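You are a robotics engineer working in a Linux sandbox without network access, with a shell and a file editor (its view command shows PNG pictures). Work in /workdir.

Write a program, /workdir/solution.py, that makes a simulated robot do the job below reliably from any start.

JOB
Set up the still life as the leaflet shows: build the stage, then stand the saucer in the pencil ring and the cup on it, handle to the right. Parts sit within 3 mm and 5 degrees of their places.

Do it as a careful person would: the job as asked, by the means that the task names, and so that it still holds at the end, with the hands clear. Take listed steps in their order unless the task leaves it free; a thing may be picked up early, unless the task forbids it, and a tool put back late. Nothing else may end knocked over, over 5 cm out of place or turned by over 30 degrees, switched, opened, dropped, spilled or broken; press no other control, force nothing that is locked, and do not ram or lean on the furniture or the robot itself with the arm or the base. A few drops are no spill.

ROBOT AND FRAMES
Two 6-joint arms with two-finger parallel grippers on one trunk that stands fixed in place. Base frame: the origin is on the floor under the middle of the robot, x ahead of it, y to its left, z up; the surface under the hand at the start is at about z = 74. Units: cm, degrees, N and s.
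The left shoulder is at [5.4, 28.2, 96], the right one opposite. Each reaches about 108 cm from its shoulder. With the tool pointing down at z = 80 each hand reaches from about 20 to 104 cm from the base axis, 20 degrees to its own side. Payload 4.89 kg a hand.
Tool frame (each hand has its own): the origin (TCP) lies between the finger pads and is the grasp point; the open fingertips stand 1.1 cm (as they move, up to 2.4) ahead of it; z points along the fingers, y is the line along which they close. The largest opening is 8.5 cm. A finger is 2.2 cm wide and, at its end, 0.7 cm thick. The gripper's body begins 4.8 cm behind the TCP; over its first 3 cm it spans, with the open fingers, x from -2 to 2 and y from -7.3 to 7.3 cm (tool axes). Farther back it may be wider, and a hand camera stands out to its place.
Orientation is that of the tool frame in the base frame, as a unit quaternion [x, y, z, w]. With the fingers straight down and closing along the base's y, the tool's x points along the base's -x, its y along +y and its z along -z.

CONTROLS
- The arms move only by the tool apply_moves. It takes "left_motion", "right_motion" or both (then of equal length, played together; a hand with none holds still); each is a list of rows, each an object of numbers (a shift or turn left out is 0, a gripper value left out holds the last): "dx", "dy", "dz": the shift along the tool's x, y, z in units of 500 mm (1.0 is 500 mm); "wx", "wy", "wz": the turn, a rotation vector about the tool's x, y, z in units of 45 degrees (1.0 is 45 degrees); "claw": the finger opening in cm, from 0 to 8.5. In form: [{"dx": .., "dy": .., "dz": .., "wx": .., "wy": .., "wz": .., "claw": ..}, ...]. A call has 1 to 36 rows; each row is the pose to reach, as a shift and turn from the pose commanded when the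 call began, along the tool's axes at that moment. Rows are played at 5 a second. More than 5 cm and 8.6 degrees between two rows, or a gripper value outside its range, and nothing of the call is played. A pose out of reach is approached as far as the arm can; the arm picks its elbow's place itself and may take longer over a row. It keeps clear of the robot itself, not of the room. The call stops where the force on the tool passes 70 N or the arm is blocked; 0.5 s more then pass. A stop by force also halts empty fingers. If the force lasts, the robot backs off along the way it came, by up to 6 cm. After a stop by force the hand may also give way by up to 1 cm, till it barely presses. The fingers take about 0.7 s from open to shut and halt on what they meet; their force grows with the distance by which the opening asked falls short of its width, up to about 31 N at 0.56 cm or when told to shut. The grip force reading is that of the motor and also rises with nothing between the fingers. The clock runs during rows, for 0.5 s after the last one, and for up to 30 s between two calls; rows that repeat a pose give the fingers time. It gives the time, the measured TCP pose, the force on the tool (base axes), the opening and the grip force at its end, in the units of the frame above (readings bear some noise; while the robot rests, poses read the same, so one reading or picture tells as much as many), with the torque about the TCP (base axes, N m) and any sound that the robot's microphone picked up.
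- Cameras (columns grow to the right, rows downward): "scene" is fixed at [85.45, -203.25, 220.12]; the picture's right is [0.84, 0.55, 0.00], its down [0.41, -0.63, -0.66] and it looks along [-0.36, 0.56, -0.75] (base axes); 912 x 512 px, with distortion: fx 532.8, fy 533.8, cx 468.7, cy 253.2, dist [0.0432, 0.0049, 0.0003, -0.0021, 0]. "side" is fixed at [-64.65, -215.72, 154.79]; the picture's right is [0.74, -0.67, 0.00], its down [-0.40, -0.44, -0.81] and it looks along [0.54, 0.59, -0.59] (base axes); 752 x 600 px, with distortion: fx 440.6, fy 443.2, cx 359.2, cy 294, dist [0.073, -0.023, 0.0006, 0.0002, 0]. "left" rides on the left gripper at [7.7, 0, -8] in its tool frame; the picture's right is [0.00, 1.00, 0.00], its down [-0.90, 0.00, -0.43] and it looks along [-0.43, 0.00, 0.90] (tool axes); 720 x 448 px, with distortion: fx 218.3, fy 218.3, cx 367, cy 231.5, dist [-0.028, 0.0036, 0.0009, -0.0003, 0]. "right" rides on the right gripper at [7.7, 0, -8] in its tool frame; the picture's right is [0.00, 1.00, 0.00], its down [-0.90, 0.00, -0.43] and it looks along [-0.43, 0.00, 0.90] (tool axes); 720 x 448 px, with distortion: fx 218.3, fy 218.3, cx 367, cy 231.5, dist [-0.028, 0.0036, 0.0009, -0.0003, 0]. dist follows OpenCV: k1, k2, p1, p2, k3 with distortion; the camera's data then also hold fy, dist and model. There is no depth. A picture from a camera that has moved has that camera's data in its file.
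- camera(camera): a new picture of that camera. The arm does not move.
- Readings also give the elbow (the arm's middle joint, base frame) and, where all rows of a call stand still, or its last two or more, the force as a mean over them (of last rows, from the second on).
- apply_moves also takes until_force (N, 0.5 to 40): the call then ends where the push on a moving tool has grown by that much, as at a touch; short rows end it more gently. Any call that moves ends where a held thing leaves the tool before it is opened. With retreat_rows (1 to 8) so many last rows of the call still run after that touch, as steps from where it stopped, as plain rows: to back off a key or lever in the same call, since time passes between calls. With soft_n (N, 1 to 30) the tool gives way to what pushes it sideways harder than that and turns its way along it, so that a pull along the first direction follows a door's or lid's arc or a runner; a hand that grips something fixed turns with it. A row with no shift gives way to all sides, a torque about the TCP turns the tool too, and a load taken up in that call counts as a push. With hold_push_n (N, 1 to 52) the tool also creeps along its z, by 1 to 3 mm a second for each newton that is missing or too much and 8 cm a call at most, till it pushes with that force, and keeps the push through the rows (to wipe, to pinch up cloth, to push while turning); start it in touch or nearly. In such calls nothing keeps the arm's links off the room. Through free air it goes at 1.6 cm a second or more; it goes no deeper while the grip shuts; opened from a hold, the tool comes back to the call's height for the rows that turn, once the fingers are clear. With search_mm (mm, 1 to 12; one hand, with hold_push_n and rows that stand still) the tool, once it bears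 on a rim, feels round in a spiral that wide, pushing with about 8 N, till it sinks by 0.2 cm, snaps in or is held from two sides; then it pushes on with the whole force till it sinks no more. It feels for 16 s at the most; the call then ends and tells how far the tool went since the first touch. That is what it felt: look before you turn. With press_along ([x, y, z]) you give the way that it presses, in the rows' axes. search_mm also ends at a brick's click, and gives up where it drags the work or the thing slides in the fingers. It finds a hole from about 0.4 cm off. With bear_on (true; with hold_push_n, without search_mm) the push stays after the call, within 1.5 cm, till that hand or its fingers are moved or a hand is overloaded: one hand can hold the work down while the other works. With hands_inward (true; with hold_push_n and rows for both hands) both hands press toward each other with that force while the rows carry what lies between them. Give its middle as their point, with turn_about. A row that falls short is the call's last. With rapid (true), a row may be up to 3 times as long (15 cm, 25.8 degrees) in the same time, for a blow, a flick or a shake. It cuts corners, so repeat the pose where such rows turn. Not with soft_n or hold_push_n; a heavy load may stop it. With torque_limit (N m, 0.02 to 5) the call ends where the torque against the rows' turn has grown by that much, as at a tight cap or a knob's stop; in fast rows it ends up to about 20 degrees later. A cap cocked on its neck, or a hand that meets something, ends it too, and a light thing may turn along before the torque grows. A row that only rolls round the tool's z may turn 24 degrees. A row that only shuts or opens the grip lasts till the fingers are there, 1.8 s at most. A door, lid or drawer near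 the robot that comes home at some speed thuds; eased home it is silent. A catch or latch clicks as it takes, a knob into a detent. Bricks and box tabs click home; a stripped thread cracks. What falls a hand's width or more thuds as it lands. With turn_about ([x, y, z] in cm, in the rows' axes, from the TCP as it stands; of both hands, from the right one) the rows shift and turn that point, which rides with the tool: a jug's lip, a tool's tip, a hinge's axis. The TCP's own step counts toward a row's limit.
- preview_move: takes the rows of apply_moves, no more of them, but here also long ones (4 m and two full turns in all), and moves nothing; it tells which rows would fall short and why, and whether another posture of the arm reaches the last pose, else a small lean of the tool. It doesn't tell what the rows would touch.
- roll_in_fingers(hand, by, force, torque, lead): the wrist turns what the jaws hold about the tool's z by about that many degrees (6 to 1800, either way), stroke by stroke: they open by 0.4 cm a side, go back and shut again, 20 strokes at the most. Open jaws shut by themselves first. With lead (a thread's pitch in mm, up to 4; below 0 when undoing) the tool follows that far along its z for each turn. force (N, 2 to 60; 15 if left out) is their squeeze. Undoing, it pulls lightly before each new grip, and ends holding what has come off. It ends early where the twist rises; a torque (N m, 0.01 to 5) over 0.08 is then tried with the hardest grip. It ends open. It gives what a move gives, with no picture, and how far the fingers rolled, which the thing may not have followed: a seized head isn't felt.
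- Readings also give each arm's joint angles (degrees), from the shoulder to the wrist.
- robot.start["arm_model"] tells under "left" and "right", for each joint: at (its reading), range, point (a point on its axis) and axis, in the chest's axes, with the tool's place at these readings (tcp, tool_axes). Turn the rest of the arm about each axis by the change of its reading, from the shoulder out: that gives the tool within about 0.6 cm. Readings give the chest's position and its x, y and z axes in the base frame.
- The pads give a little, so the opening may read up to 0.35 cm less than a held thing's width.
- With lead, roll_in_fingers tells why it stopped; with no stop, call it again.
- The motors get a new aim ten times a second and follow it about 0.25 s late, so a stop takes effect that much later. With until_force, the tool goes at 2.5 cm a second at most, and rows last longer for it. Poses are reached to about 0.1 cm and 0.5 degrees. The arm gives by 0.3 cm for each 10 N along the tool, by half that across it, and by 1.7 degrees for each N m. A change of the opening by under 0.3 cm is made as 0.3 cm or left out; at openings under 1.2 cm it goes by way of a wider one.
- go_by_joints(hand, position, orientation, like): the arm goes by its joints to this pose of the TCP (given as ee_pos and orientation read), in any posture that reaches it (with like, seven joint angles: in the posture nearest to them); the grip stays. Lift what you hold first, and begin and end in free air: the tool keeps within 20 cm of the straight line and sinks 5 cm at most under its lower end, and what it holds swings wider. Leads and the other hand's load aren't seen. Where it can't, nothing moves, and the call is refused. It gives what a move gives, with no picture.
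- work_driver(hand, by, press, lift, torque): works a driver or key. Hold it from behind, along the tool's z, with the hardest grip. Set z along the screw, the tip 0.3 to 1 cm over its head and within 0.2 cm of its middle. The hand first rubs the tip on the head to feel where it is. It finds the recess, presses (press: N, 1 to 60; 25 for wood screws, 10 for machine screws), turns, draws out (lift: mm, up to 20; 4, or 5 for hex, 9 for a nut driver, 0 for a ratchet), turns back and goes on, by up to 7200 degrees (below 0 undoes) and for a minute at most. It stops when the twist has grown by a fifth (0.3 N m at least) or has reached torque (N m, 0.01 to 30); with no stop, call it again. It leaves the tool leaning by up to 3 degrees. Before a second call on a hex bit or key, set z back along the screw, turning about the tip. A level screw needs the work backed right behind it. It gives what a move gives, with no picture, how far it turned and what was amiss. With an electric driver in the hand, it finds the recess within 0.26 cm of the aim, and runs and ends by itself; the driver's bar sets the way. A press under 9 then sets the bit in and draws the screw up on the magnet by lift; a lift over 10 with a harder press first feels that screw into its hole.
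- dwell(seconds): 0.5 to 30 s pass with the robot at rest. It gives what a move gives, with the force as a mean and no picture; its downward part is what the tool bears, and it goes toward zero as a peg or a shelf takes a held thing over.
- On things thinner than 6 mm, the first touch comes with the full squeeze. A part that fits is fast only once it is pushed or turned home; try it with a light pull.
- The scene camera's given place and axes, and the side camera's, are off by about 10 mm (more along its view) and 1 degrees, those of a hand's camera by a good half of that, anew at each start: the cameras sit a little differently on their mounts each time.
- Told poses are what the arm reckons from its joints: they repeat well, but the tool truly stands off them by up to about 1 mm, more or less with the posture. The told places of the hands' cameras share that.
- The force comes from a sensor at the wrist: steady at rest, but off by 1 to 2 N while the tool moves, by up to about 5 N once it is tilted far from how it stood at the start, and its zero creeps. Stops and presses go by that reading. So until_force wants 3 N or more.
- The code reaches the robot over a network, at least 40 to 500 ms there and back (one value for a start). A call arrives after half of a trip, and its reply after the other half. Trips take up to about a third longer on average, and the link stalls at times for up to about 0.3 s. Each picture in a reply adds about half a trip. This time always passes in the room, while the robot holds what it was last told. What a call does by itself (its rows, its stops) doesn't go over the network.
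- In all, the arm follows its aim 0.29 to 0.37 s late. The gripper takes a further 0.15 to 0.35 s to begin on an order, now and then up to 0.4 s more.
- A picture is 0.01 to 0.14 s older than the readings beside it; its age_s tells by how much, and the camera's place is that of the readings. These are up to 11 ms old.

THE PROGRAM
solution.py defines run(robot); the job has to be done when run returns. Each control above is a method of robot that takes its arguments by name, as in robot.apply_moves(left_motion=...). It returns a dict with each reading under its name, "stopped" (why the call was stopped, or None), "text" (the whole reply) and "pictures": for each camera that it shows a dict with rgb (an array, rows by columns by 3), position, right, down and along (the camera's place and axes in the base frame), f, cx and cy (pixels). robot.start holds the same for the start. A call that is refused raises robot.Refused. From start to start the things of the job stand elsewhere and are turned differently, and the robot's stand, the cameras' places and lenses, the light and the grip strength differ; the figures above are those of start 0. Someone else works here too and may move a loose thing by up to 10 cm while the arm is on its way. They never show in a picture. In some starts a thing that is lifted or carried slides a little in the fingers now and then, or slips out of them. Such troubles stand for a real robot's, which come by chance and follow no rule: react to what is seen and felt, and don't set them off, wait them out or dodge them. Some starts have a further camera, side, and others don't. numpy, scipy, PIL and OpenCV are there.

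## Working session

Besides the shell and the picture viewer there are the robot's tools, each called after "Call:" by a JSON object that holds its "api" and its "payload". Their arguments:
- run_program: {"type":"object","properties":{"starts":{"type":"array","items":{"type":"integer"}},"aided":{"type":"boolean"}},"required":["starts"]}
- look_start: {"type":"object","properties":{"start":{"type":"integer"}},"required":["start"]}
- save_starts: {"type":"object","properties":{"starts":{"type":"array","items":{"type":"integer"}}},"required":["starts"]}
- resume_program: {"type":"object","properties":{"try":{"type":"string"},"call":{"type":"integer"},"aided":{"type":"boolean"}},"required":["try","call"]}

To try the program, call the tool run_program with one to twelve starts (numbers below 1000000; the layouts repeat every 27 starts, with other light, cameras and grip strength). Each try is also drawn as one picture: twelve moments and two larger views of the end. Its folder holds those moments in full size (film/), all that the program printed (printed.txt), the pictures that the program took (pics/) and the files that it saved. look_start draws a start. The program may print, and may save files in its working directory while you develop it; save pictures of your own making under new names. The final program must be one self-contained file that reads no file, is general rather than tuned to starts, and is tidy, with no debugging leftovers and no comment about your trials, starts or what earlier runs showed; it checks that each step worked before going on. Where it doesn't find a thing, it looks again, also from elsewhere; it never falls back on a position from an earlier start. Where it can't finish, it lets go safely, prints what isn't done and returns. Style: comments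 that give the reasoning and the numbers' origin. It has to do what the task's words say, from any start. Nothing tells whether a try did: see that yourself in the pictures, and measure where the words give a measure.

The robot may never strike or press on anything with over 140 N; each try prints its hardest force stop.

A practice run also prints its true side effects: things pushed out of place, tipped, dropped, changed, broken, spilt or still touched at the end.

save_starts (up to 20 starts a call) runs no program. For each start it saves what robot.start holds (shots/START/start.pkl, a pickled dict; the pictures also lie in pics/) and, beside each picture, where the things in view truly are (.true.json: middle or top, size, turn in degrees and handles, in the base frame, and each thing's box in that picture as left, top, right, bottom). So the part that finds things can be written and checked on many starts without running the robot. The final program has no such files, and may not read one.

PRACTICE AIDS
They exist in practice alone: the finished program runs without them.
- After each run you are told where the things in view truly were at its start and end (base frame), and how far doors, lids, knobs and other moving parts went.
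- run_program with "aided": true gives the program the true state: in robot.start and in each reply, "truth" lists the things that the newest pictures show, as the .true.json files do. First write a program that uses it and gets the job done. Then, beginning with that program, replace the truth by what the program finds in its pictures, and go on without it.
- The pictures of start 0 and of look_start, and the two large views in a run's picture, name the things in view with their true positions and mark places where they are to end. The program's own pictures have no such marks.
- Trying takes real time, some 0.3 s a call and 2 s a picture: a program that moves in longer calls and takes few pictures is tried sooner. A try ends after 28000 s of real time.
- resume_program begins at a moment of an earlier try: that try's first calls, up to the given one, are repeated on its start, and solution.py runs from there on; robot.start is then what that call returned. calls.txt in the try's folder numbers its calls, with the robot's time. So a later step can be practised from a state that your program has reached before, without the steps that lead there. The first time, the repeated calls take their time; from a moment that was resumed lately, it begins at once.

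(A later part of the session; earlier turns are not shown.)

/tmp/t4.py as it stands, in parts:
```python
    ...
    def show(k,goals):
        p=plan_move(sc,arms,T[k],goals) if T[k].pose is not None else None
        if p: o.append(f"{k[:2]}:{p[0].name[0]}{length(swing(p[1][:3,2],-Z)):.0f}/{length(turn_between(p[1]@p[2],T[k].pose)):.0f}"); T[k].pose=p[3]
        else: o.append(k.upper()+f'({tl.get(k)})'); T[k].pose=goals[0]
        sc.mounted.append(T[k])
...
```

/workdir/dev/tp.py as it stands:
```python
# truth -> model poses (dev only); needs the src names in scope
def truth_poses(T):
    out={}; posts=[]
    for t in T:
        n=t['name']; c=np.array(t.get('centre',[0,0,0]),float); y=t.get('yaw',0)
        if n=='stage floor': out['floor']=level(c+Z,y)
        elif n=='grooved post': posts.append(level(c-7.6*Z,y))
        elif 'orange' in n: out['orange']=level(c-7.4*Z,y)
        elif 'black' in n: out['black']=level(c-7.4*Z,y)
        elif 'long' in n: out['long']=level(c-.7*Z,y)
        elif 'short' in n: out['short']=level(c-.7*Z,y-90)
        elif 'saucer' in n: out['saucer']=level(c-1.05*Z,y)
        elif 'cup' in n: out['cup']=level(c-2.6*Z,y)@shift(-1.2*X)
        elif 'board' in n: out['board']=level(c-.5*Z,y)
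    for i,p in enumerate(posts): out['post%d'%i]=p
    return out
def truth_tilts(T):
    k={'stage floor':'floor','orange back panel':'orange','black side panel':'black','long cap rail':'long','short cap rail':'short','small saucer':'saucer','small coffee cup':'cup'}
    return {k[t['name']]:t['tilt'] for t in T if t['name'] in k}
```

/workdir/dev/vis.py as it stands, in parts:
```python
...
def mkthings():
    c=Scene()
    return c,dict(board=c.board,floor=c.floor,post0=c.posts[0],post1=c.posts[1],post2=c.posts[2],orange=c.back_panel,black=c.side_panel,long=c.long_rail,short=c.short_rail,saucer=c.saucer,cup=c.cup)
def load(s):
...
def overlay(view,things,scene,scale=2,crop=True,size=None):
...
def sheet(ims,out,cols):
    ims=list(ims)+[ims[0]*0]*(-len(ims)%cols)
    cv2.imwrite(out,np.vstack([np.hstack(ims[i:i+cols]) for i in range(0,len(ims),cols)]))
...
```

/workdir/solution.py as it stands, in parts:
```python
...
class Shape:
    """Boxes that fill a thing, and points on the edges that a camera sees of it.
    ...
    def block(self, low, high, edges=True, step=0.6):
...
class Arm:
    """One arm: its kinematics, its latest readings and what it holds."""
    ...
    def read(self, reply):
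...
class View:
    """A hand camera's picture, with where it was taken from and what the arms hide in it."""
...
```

View /workdir/runs/010_start23/film.png

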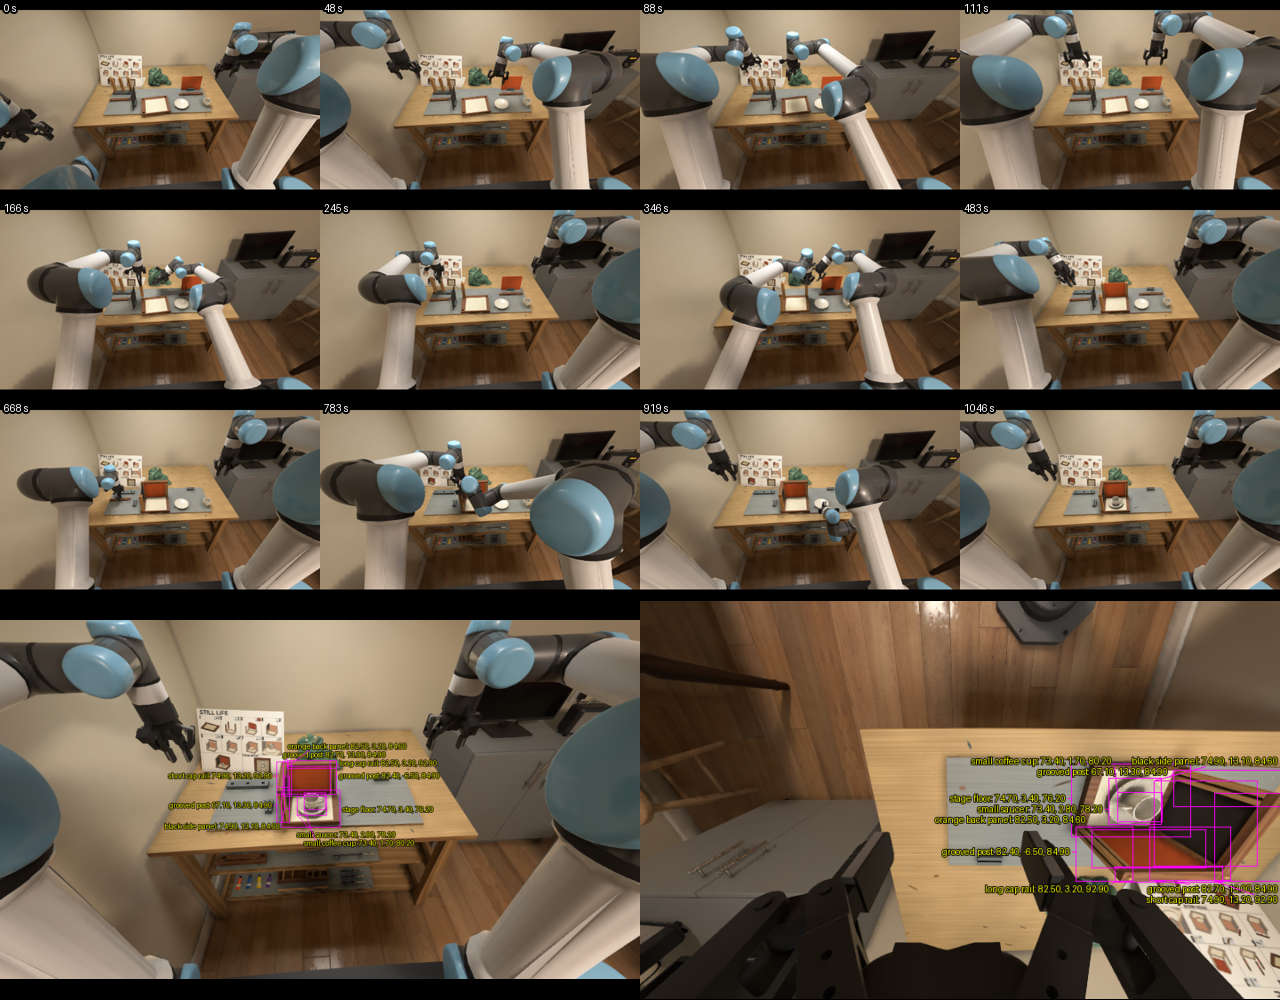

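```bash
cd /workdir; wc -l src/*; grep -v '\]    [lr] ' runs/010_start23/dev.txt | grep -v aligned | grep -v '\] floor err' | sed -n '20,200p' | cut -c1-170 | tr -s ' '
```

```text
  482 src/a_shapes.py
  128 src/b_arms.py
  548 src/c_vision.py
  231 src/d_planning.py
  228 src/e_hands.py
  282 src/f_job.py
 1899 total
[47 128] grasp left [91.39 25.57 90.65] z [ 0. -0. -1.] x [ 0.03 1. -0. ] skew 0
[51 140] fit#30 [51] [0.7] post0 err [-0.01 -0.03 0.05] [-0.2 0.1 0.2]
[61 166] fit#32 [58, 60, 61] [0.79] post0 err [0.05 0.03 0.06] [ 0.3 0.4 -0.8]
[70 184] PRINT the post is 0.4 mm and 0.4 degrees from its place
[70 184] === turn floor
[70 184] grasp left [79.8 14.07 90.58] z [-0. 0. -1.] x [-0.1 0.99 0. ] skew 0
[74 194] fit#35 [74] [0.7] post0 err [-0. 0.06 -0.03] [ 0.1 0.1 -0.3]
[87 224] === mount post
[91 234] fit#37 [89, 91] [0.77] post1 err [-0.02 0.03 0.05] [ 0. -0.1 0.9]
[91 234] grasp left [91.57 32.62 90.66] z [ 0. 0. -1.] x [0.02 1. 0. ] skew 0
[94 238] fit#38 [94] [0.67] post1 err [-0.02 0.02 0.05] [-0. -0. 0.7]
[104 267] fit#40 [101, 103, 104] [0.79] post1 err [0.09 0.05 0.05] [-0.1 -0.4 -0.4]
[112 283] PRINT the post is 0.5 mm and 0.8 degrees from its place
[112 283] === mount post
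[118 301] fit#43 [115, 118] [0.61] post2 err [0.09 0. 0.01] [ 0. -0. 1.2]
[118 301] grasp left [91.63 39.6 90.6 ] z [ 0.26 -0. -0.97] x [-0.97 0.01 -0.26] skew 0
[121 309] fit#44 [121] [0.8] post2 err [0.04 0. 0.01] [-0. -0.2 1. ]
[132 340] fit#46 [128, 131, 132] [0.79] post2 err [0.01 0.05 0. ] [ 0.2 -0.1 -0.4]
[140 357] PRINT the post is 0.5 mm and 0.4 degrees from its place
[140 357] === mount orange back panel
[145 371] fit#49 [143, 145] [0.79] orange err [0.08 0. 0.04] [0. 2. 0.5]
[145 371] grasp right [ 92.9 -30.86 89.3 ] z [-0.02 0.42 -0.91] x [0.04 0.91 0.42] skew 0
[149 382] fit#50 [149] [0.58] orange err [ 0.04 -0.01 0.04] [0.1 2.2 0.3]
[159 407] fit#52 [156, 158, 159] [0.81] orange err [-0.01 -0.07 0.18] [ 0.2 -0.1 0.9]
[187 463] PRINT the orange back panel is 0.6 mm and 0.8 degrees from its place
[187 463] === mount black side panel
[193 480] fit#55 [190, 193] [0.81] black err [ 0.08 -0.02 0.06] [ 2.6 -0.1 0.3]
[193 480] grasp left [76.26 20.37 89.39] z [ 0. 0.05 -1. ] x [-1. 0.03 -0. ] skew 0
[196 488] fit#56 [196] [0.61] black err [ 0.06 -0.01 0.06] [2.6 0.1 0.5]
[207 515] fit#58 [203, 206, 207] [0.8] black err [0.12 0.05 0.09] [-0. 0. 0.2]
[227 557] PRINT the black side panel is 0.3 mm and 0.7 degrees from its place
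[227 557] === mount long cap rail
[234 575] seek#61 long cap rail [230, 232, 234] 0.74 long err [ 0.04 -0.05 0.05] [ 0.1 -0.9 0.5]
[234 575] grasp right [ 85.42 -29.98 78.14] z [ 0.01 0.26 -0.97] x [-0.03 -0.97 -0.26] skew 0
[237 583] fit#62 [237] [0.73] long err [ 0.06 -0.09 0.09] [ 0.1 -0. 0.4]
[247 608] fit#64 [244, 246, 247] [0.67] long err [ 0.12 -0.03 0.07] [0.3 0.3 0.3]
[247 608] fit#65 [244, 246, 247] [0.51] long err [ 0.15 -0.07 0.03] [ -2.8 -179.9 -0.3]
[247 608] fit#66 [244, 246, 247] [0.55] long err [ 0.13 -0.06 0.05] [-179.7 2.7 0.7]
[247 608] fit#67 [244, 246, 247] [0.46] long err [ 0.16 -0.19 0.25] [ 0.9 -2.3 -179.5]
[257 628] PRINT the long cap rail is 0.7 mm and 0.3 degrees from its place
[257 628] === mount short cap rail
[264 648] seek#70 short cap rail [260, 262, 264] 0.8 short err [0.04 0.01 0.1 ] [ 0.2 -0.7 -0.4]
[264 648] grasp left [82.14 34.11 77.94] z [ 0. 0. -1.] x [-0.01 1. 0. ] skew 0
[268 661] fit#71 [268] [0.76] short err [0.02 0.02 0.09] [-0.1 0. -0.4]
[278 688] seek#73 stage floor [275, 277, 278] 0.55 floor err [ 0.15 -0.06 -0. ] [ 0. -0. 0.1]
[278 688] fit#74 [275, 277, 278] [0.76] short err [ 0.04 -0.02 0.12] [ 0.5 0.1 -0.1]
[278 688] fit#75 [275, 277, 278] [0.56] short err [0.04 0.01 0.05] [-179.2 3. 0.6]
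[278 688] fit#76 [275, 277, 278] [0.55] short err [-0.07 -0.01 0.11] [ 3.5 179.9 2.1]
[278 688] fit#77 [275, 277, 278] [0.69] short err [ 0.03 -0.03 0.12] [ 0.2 -0.5 179.9]
[289 710] PRINT the short cap rail is 4.9 mm and 2.5 degrees from its place
[289 710] PRINT trouble: the short cap rail is not in its place
[291 720] === mount short cap rail
[298 740] seek#80 short cap rail [293, 295, 298] 0.66 short err [0.01 0.03 0.09] [ 0.7 -2.6 0.3]
[298 740] grasp left [74.82 13.11 95.34] z [ 0.05 0.01 -1. ] x [-1. 0.01 -0.05] skew 0
[301 749] fit#81 [301] [0.74] short err [0.01 0.04 0.09] [ 0.6 -2.6 0.5]
[311 771] fit#83 [308, 310, 311] [0.78] short err [0.04 0.05 0.11] [-0.9 -0.3 0.2]
[311 771] fit#84 [308, 310, 311] [0.58] short err [0.06 0.06 0.43] [179. -2.6 4.3]
[311 771] fit#85 [308, 310, 311] [0.63] short err [0.01 0.05 0.13] [ 2.9 179.7 -1.1]
[311 771] fit#86 [308, 310, 311] [0.69] short err [0.03 0.05 0.12] [ 0.4 -1.5 -179.8]
[327 801] PRINT the short cap rail is 4.6 mm and 2.6 degrees from its place
[327 801] PRINT trouble: the short cap rail is not in its place
[329 809] === mount short cap rail
[336 828] seek#89 short cap rail [331, 333, 336] 0.57 short err [0.08 0.02 0.03] [-4. -1.7 -0.2]
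[336 828] grasp left [74.83 13.25 95.28] z [ 0.03 -0.07 -1. ] x [-1. 0.02 -0.03] skew 0
[339 836] fit#90 [339] [0.73] short err [0.09 0.05 0.04] [-4. -1.9 -0. ]
[349 856] seek#92 stage floor [346, 348, 349] 0.59 floor err [ 0.13 -0.09 -0.02] [ 0. -0. 0.]
[349 856] fit#93 [346, 348, 349] [0.74] short err [-0.02 -0. 0.11] [-0. -0.3 0.2]
[349 856] fit#94 [346, 348, 349] [0.65] short err [0.04 0. 0.42] [179.8 -2.5 4.2]
[349 856] fit#95 [346, 348, 349] [0.59] short err [-0.03 -0.01 0.45] [ -2.7 -177.9 -1.6]
[349 856] fit#96 [346, 348, 349] [0.7] short err [ 0. -0.01 0.1 ] [ 0.4 0.1 -179.8]
[359 876] PRINT the short cap rail is 1.7 mm and 0.4 degrees from its place
[359 876] === mount saucer
[367 900] seek#99 saucer [362, 364, 367] 0.81 saucer err [ 0.01 0.02 -0.01] [-0.3 -0.2 0.1]
[367 900] grasp right [ 65.86 -18.61 78. ] z [ 0.8 0.01 -0.6 ] x [ 0.02 -1. -0. ] skew 0
[371 912] fit#100 [371] [0.81] saucer err [0.06 0.04 0.13] [-0. 0.6 0.1]
[381 936] fit#102 [378, 380, 381] [0.76] saucer err [ 0.04 -0.03 0.07] [-0.3 8.4 -0.2]
[388 956] fit#105 [385, 387, 388] [0.7] saucer err [0.13 0.03 0.04] [ 0.1 -0.1 -0.6]
[395 968] PRINT the saucer is 1.7 mm and 0.4 degrees from its place
[395 968] === mount cup
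[402 987] seek#108 cup [398, 400, 402] 0.6 cup err [-0.02 0. 0.23] [0.2 0.7 0. ]
[402 987] grasp right [ 71.45 -39.14 79.73] z [-0. 0. -1.] x [ 0.19 -0.98 -0. ] skew 0
[405 994] fit#109 [405] [0.51] cup err [ 0.02 -0.04 0.12] [0.5 0.2 0.2]
[415 1021] seek#111 stage floor [412, 414, 415] 0.48 floor err [ 0.11 -0.05 0.06] [0. 0. 0.2]
[415 1021] fit#112 [412, 414, 415] [0.33] cup err [0.1 0.01 0.07] [ 0.8 0. -1.5]
[422 1034] PRINT the cup is 1.2 mm and 1.4 degrees from its place
[424 1046] PRINT the still life is set up
```

```bash
cd /workdir; cat > dev/lg.sh <<'E'
#!/bin/sh
# lg.sh run from to
awk -v a=$2 -v b=$3 '{n=substr($1,2)+0; if(n>=a&&n<=b) print}' /workdir/runs/$1*/dev.txt | sed "s/{'until_force': \([0-9.]*\)}/uf\1/; s/^\[\([0-9]*\) [0-9]*\]/\1/" | tr -s ' ' | cut -c1-${4:-150}
E
chmod +x dev/lg.sh; dev/lg.sh 010 160 185; echo; dev/lg.sh 010 279 287;  dev/lg.sh 010 312 325
```

```text
169 aligned [-0.09 -0.1 -0.03] at [82.41 -5.79 92.58]
170 r 9 uf4 [ 82.47 2.2 106.46] F [ 0.1 -0.5 -1.5] T [ 0.1 -0.07 0.02] gap 0.41 
179 aligned [-0.05 0.02 0.02] at [82.68 12.26 92.56]
180 r 9 uf4 [ 82.56 2.13 105.33] F [ 0. -0.1 -1.1] T [ 0.02 -0.06 0.01] gap 0.41 
181 r 9 uf15 [ 82.58 3.02 105.02] F [ 0. -0.4 -1.2] T [ 0.07 -0.06 0.02] gap 0.41 
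182 r 29 uf20 [82.53 2.96 91.93] F [ 0.4 -0.3 -0.8] T [0.02 0.01 0.05] gap 0.41 
183 r 13 uf8 [82.56 2.97 91.31] F [-0.6 -0.4 6.5] T [0.01 0.02 0.02] gap 0.41 
184 r 4 2.4 [82.56 2.97 91.32] F [ 0.1 -0.8 -0.7] T [ 0.12 -0.06 0.01] gap 2.41 

279 aligned [0.01 0.03 0.07] at [67.15 13.25 94.32]
280 l 9 uf4 [74.9 13.13 96.45] F [-1. 0.2 0.1] T [-0.05 -0.14 0.04] gap 2.41 
282 aligned [-0.04 -0.06 0.05] at [82.84 13.01 94.32]
283 l 9 uf4 [75.06 13.22 95.53] F [-1.5 -0.8 0.9] T [ 0.08 -0.2 0. ] gap 2.41 
284 l 5 uf15 [74.97 13.25 95.57] F [-1.1 0. 3.7] T [ 0.05 -0.39 0.02] gap 2.41 
285 l 13 uf8 [74.96 13.22 95.35] F [-1. -0.3 1.7] T [ 0.03 -0.25 0.02] gap 2.41 stopped in row 9 (left hand): the force on the tool changed 
286 l 4 3.5 [74.95 13.1 95.27] F [-1. 0.5 0.8] T [-0.09 -0.15 0.03] gap 3.48 
314 aligned [ 0.01 -0.02 0.03] at [67.09 13.26 94.31]
315 l 9 uf4 [74.74 13.15 96.58] F [-1.4 0. 0.3] T [-0.01 -0.23 0.01] gap 2.41 
317 aligned [-0.02 -0.01 0.05] at [82.76 12.98 94.31]
318 l 9 uf4 [74.84 13.03 95.76] F [-1.8 0.1 1.3] T [-0.04 -0.19 0.01] gap 2.41 stopped in row 9 (left hand): the force on the tool changed 
320 aligned [-0.02 -0.04 0.05] at [82.65 12.9 94.31]
321 l 9 uf4 [74.78 13.02 95.54] F [-1.2 0.1 2.4] T [ 0.04 -0.01 -0.01] gap 2.41 
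322 l 4 uf15 [74.78 13.03 95.47] F [-1.4 0. 1.2] T [ 0.03 -0.12 0.01] gap 2.41 
323 l 12 uf8 [74.84 13.06 95.28] F [-1.1 -0.4 1.3] T [ 0.03 -0.08 0.01] gap 2.41 stopped in row 8 (left hand): the force on the tool changed 
324 l 4 3.5 [74.84 13.06 95.29] F [-1.5 0. 0.5] T [-0.02 -0.24 0.01] gap 3.48 
```

```bash
cd /workdir; cat >> dev/vis.py <<'E'
import json,os
class Run:
    def __init__(s,name):
        s.dir=glob.glob(f'/workdir/runs/{name}')[0] if glob.glob(f'/workdir/runs/{name}') else glob.glob(f'/workdir/runs/{name}*')[0]; s.L=pickle.load(open(s.dir+'/log.pkl','rb'))
        for p in s.L['start']['pictures'].values(): p['rgb']=np.zeros((448,720,3))
        s.arms={n:Arm(n,s.L['start']) for n in('left','right')}; s.sc,s.T=mkthings(); s.T['bench']=s.sc.bench
        s.V={v['call']:v for v in s.L['views']}
    def set(s,st):
        for k,p in st['poses'].items(): s.T[k].pose=p
        s.sc.backdrop.pose=s.sc.board.pose; s.sc.mounted=[s.T[k] for k in st['mounted']]
        if st['bench']:
            h=st['bench'][0][1]; s.sc.bench.shape=Shape('bench'); s.sc.bench.shape.block([-h[0],-h[1],-4],[h[0],h[1],0],edges=False)
        for n,a in st['arms'].items():
            A=s.arms[n]; A.pose,A.gap,A.mount,A.grey,A.hold=a['pose'],a['gap'],a['mount'],a['grey'],a['hold']; A.load=s.T[a['load'][0]] if a['load'] else None
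    def view(s,c):
        st=s.V[c]; s.set(st); h=st['hand']; f=f'{s.dir}/pics/{c:03d}_{h}'
        p=json.load(open(f+'.json')); p['rgb']=cv2.imread(f+'.png')[:,:,::-1]
        v=View(s.arms[h],s.arms['left' if h=='right' else 'right'],p); v.call=c; return v
    def fit(s,i,when='after'):
        F=s.L['fits'][i]; V=[s.view(c) for c in F['views']]; s.set(F[when]); return V,[s.T[k] for b in F['bodies'] for k in b[0]],F
E
cat > dev/show.py <<'E'
# show.py run size full|crop fit...
exec(open('/workdir/dev/vis.py').read())
R=Run(sys.argv[1]); size=int(sys.argv[2]); crop=sys.argv[3]=='crop'; ims=[]
for i in sys.argv[4:]:
    if i[0]=='v': V=[R.view(int(i[1:]))]; th=[]
    else: V,th,F=R.fit(int(i))
    for v in V:
        im=overlay(v,th,R.sc,3,crop,size if crop else None)
        if not crop or im.shape[:2]!=(size,size): im=cv2.resize(im,(size,size if crop else size*448//720),interpolation=cv2.INTER_AREA)
        cv2.putText(im,f'{i}:{v.call}',(3,14),0,.5,(255,255,0)); ims.append(im)
sheet(ims,'/tmp/v/a.png',min(len(ims),1440//size))
E
python3 dev/show.py 010 480 full 52 74 105 112; tail -n 25 runs/008_start0/solution.py | cut -c1-200; head -40 runs/008_start0/printed.txt | cut -c1-100
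```

```text
def run(robot):
    b=Bot(robot); log=[]
    p,R=b.pose('left'); R=DOWN.copy()
    def go(P,Q,tag,pic=False,n=None,**kw):
        nonlocal p,R
        P=np.array(P,float); d=R.T@(P-p); w=np.degrees(Rot.from_matrix(R.T@Q).as_rotvec())
        n=n or int(max(1,np.ceil(np.linalg.norm(d)/4),np.ceil(np.linalg.norm(w)/8)))
        rows=[dict(zip(('dx','dy','dz','wx','wy','wz'),map(float,list(d*k/n/50)+list(w*k/n/45)))) for k in range(1,n+1)]
        b.last=robot.apply_moves(left_motion=rows+rows[-1:],**kw); p,R=P,Q
        e=dict(tag=tag,P=P,Q=Q,pos=b.last['left_ee_pos'],q=b.last['left_orientation'],j=b.last['left_joint angles'])
        if pic:
            c=robot.camera(camera='left')['pictures']['left']; e['cam']={k:v for k,v in c.items() if k!='rgb'}
        log.append(e)
    go([75,10,105],DOWN,'a',True)
    for i in range(1,12): go([75,10,105],rot(Z,.15*i)@DOWN,'yaw',True)
    Q=rot(Z,37)@rot(X,-30)@DOWN
    go([75,10,105],Q,'b',True)
    for ax,nm in((Z,'z'),(X,'x')):
        for i in range(1,14): go([75,10,105],rot(ax,.15*i)@Q,'r'+nm,True)
    go([75,10,105],Q,'b',True)
    for ax,nm in((X,'x'),(Y,'y'),(Z,'z')):
        for i in range(1,16): go(np.array([75,10,105])+ax*.02*i,Q,'t'+nm)
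    for i in range(1,21): go(np.array([75,10,105])+Y*.02*i+Z*(i%2),Q,'zig')
    pickle.dump(log,open('log.pkl','wb'))
    print(robot.preview_move(left_motion=[dict(dx=.01234,wx=.0123),dict(dx=-.91234)])['text'])
left hand would fall short: row 2 (row 2: joint 3 at its end (1 is at the shoulder); short by 12.9 cTraceback (most recent call last):
  File "/workdir/dev/show.py", line 6, in <module>
    else: V,th,F=R.fit(int(i))
                 ~~~~~^^^^^^^^
  File "<string>", line 60, in fit
  File "<string>", line 57, in view
FileNotFoundError: [Errno 2] No such file or directory: '/workdir/runs/010_start23/pics/156_left.json'
```

View /tmp/v/a.png

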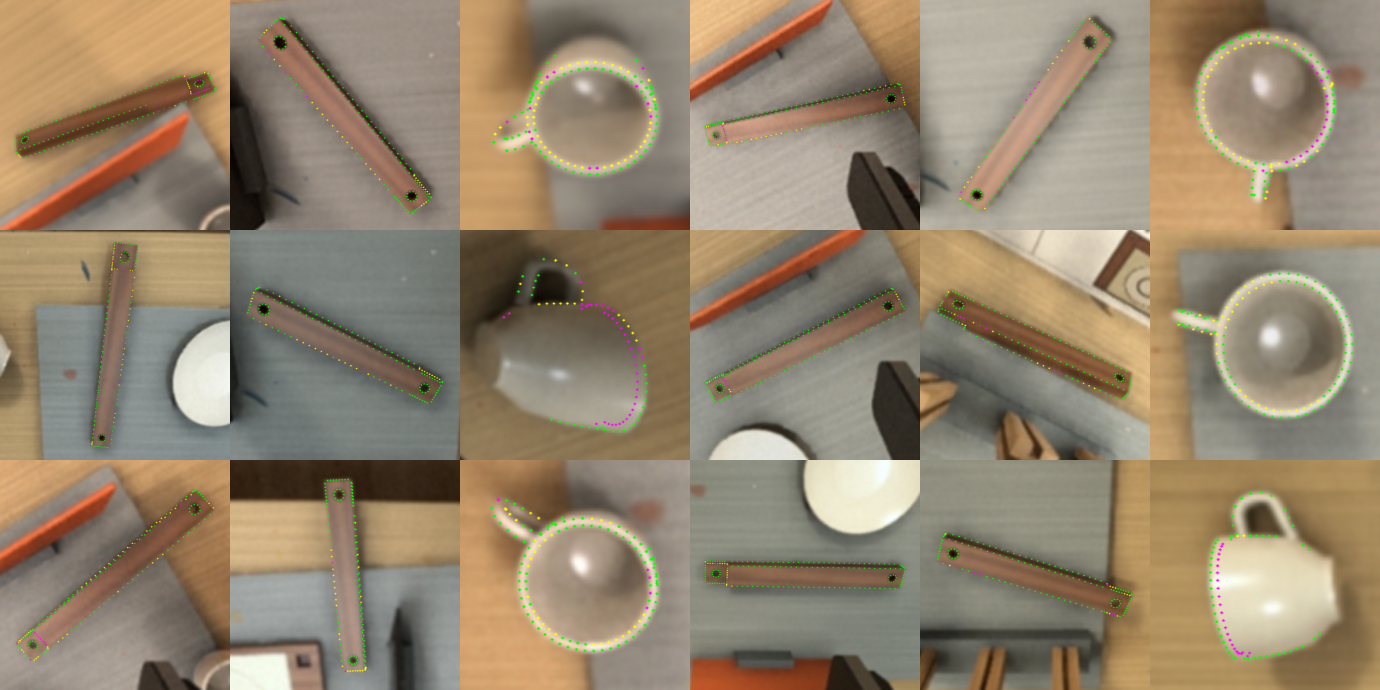

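```bash
cd /workdir; ls; ls src dev runs; wc -l src/*.py; cat build.sh
```

```text
__pycache__
build.sh
dev
pics
runs
shots
solution.py
src
start0
dev:
base.py
cal0.npy
lg.sh
m0.py
meas.py
mont.py
rel.py
show.py
tail.py
tp.py
truth.py
vis.py

runs:
003_start0
004_start0
005_start0
006_start0
007_start0
008_start0
009_start27
009_start28
009_start30
009_start35
009_start37
009_start38
009_start39
009_start40
009_start41
009_start42
009_start46
009_start48
010_start23

src:
a_shapes.py
b_arms.py
c_vision.py
d_planning.py
e_hands.py
f_job.py
  482 src/a_shapes.py
  128 src/b_arms.py
  548 src/c_vision.py
  231 src/d_planning.py
  228 src/e_hands.py
  282 src/f_job.py
 1899 total
#!/bin/sh
cd /workdir
if [ "$1" = dev ]; then cat src/?_*.py dev/tp.py dev/tail.py $2 > solution.py; else cat src/?_*.py > solution.py; fi
python3 -m py_compile solution.py && wc -l solution.py
```

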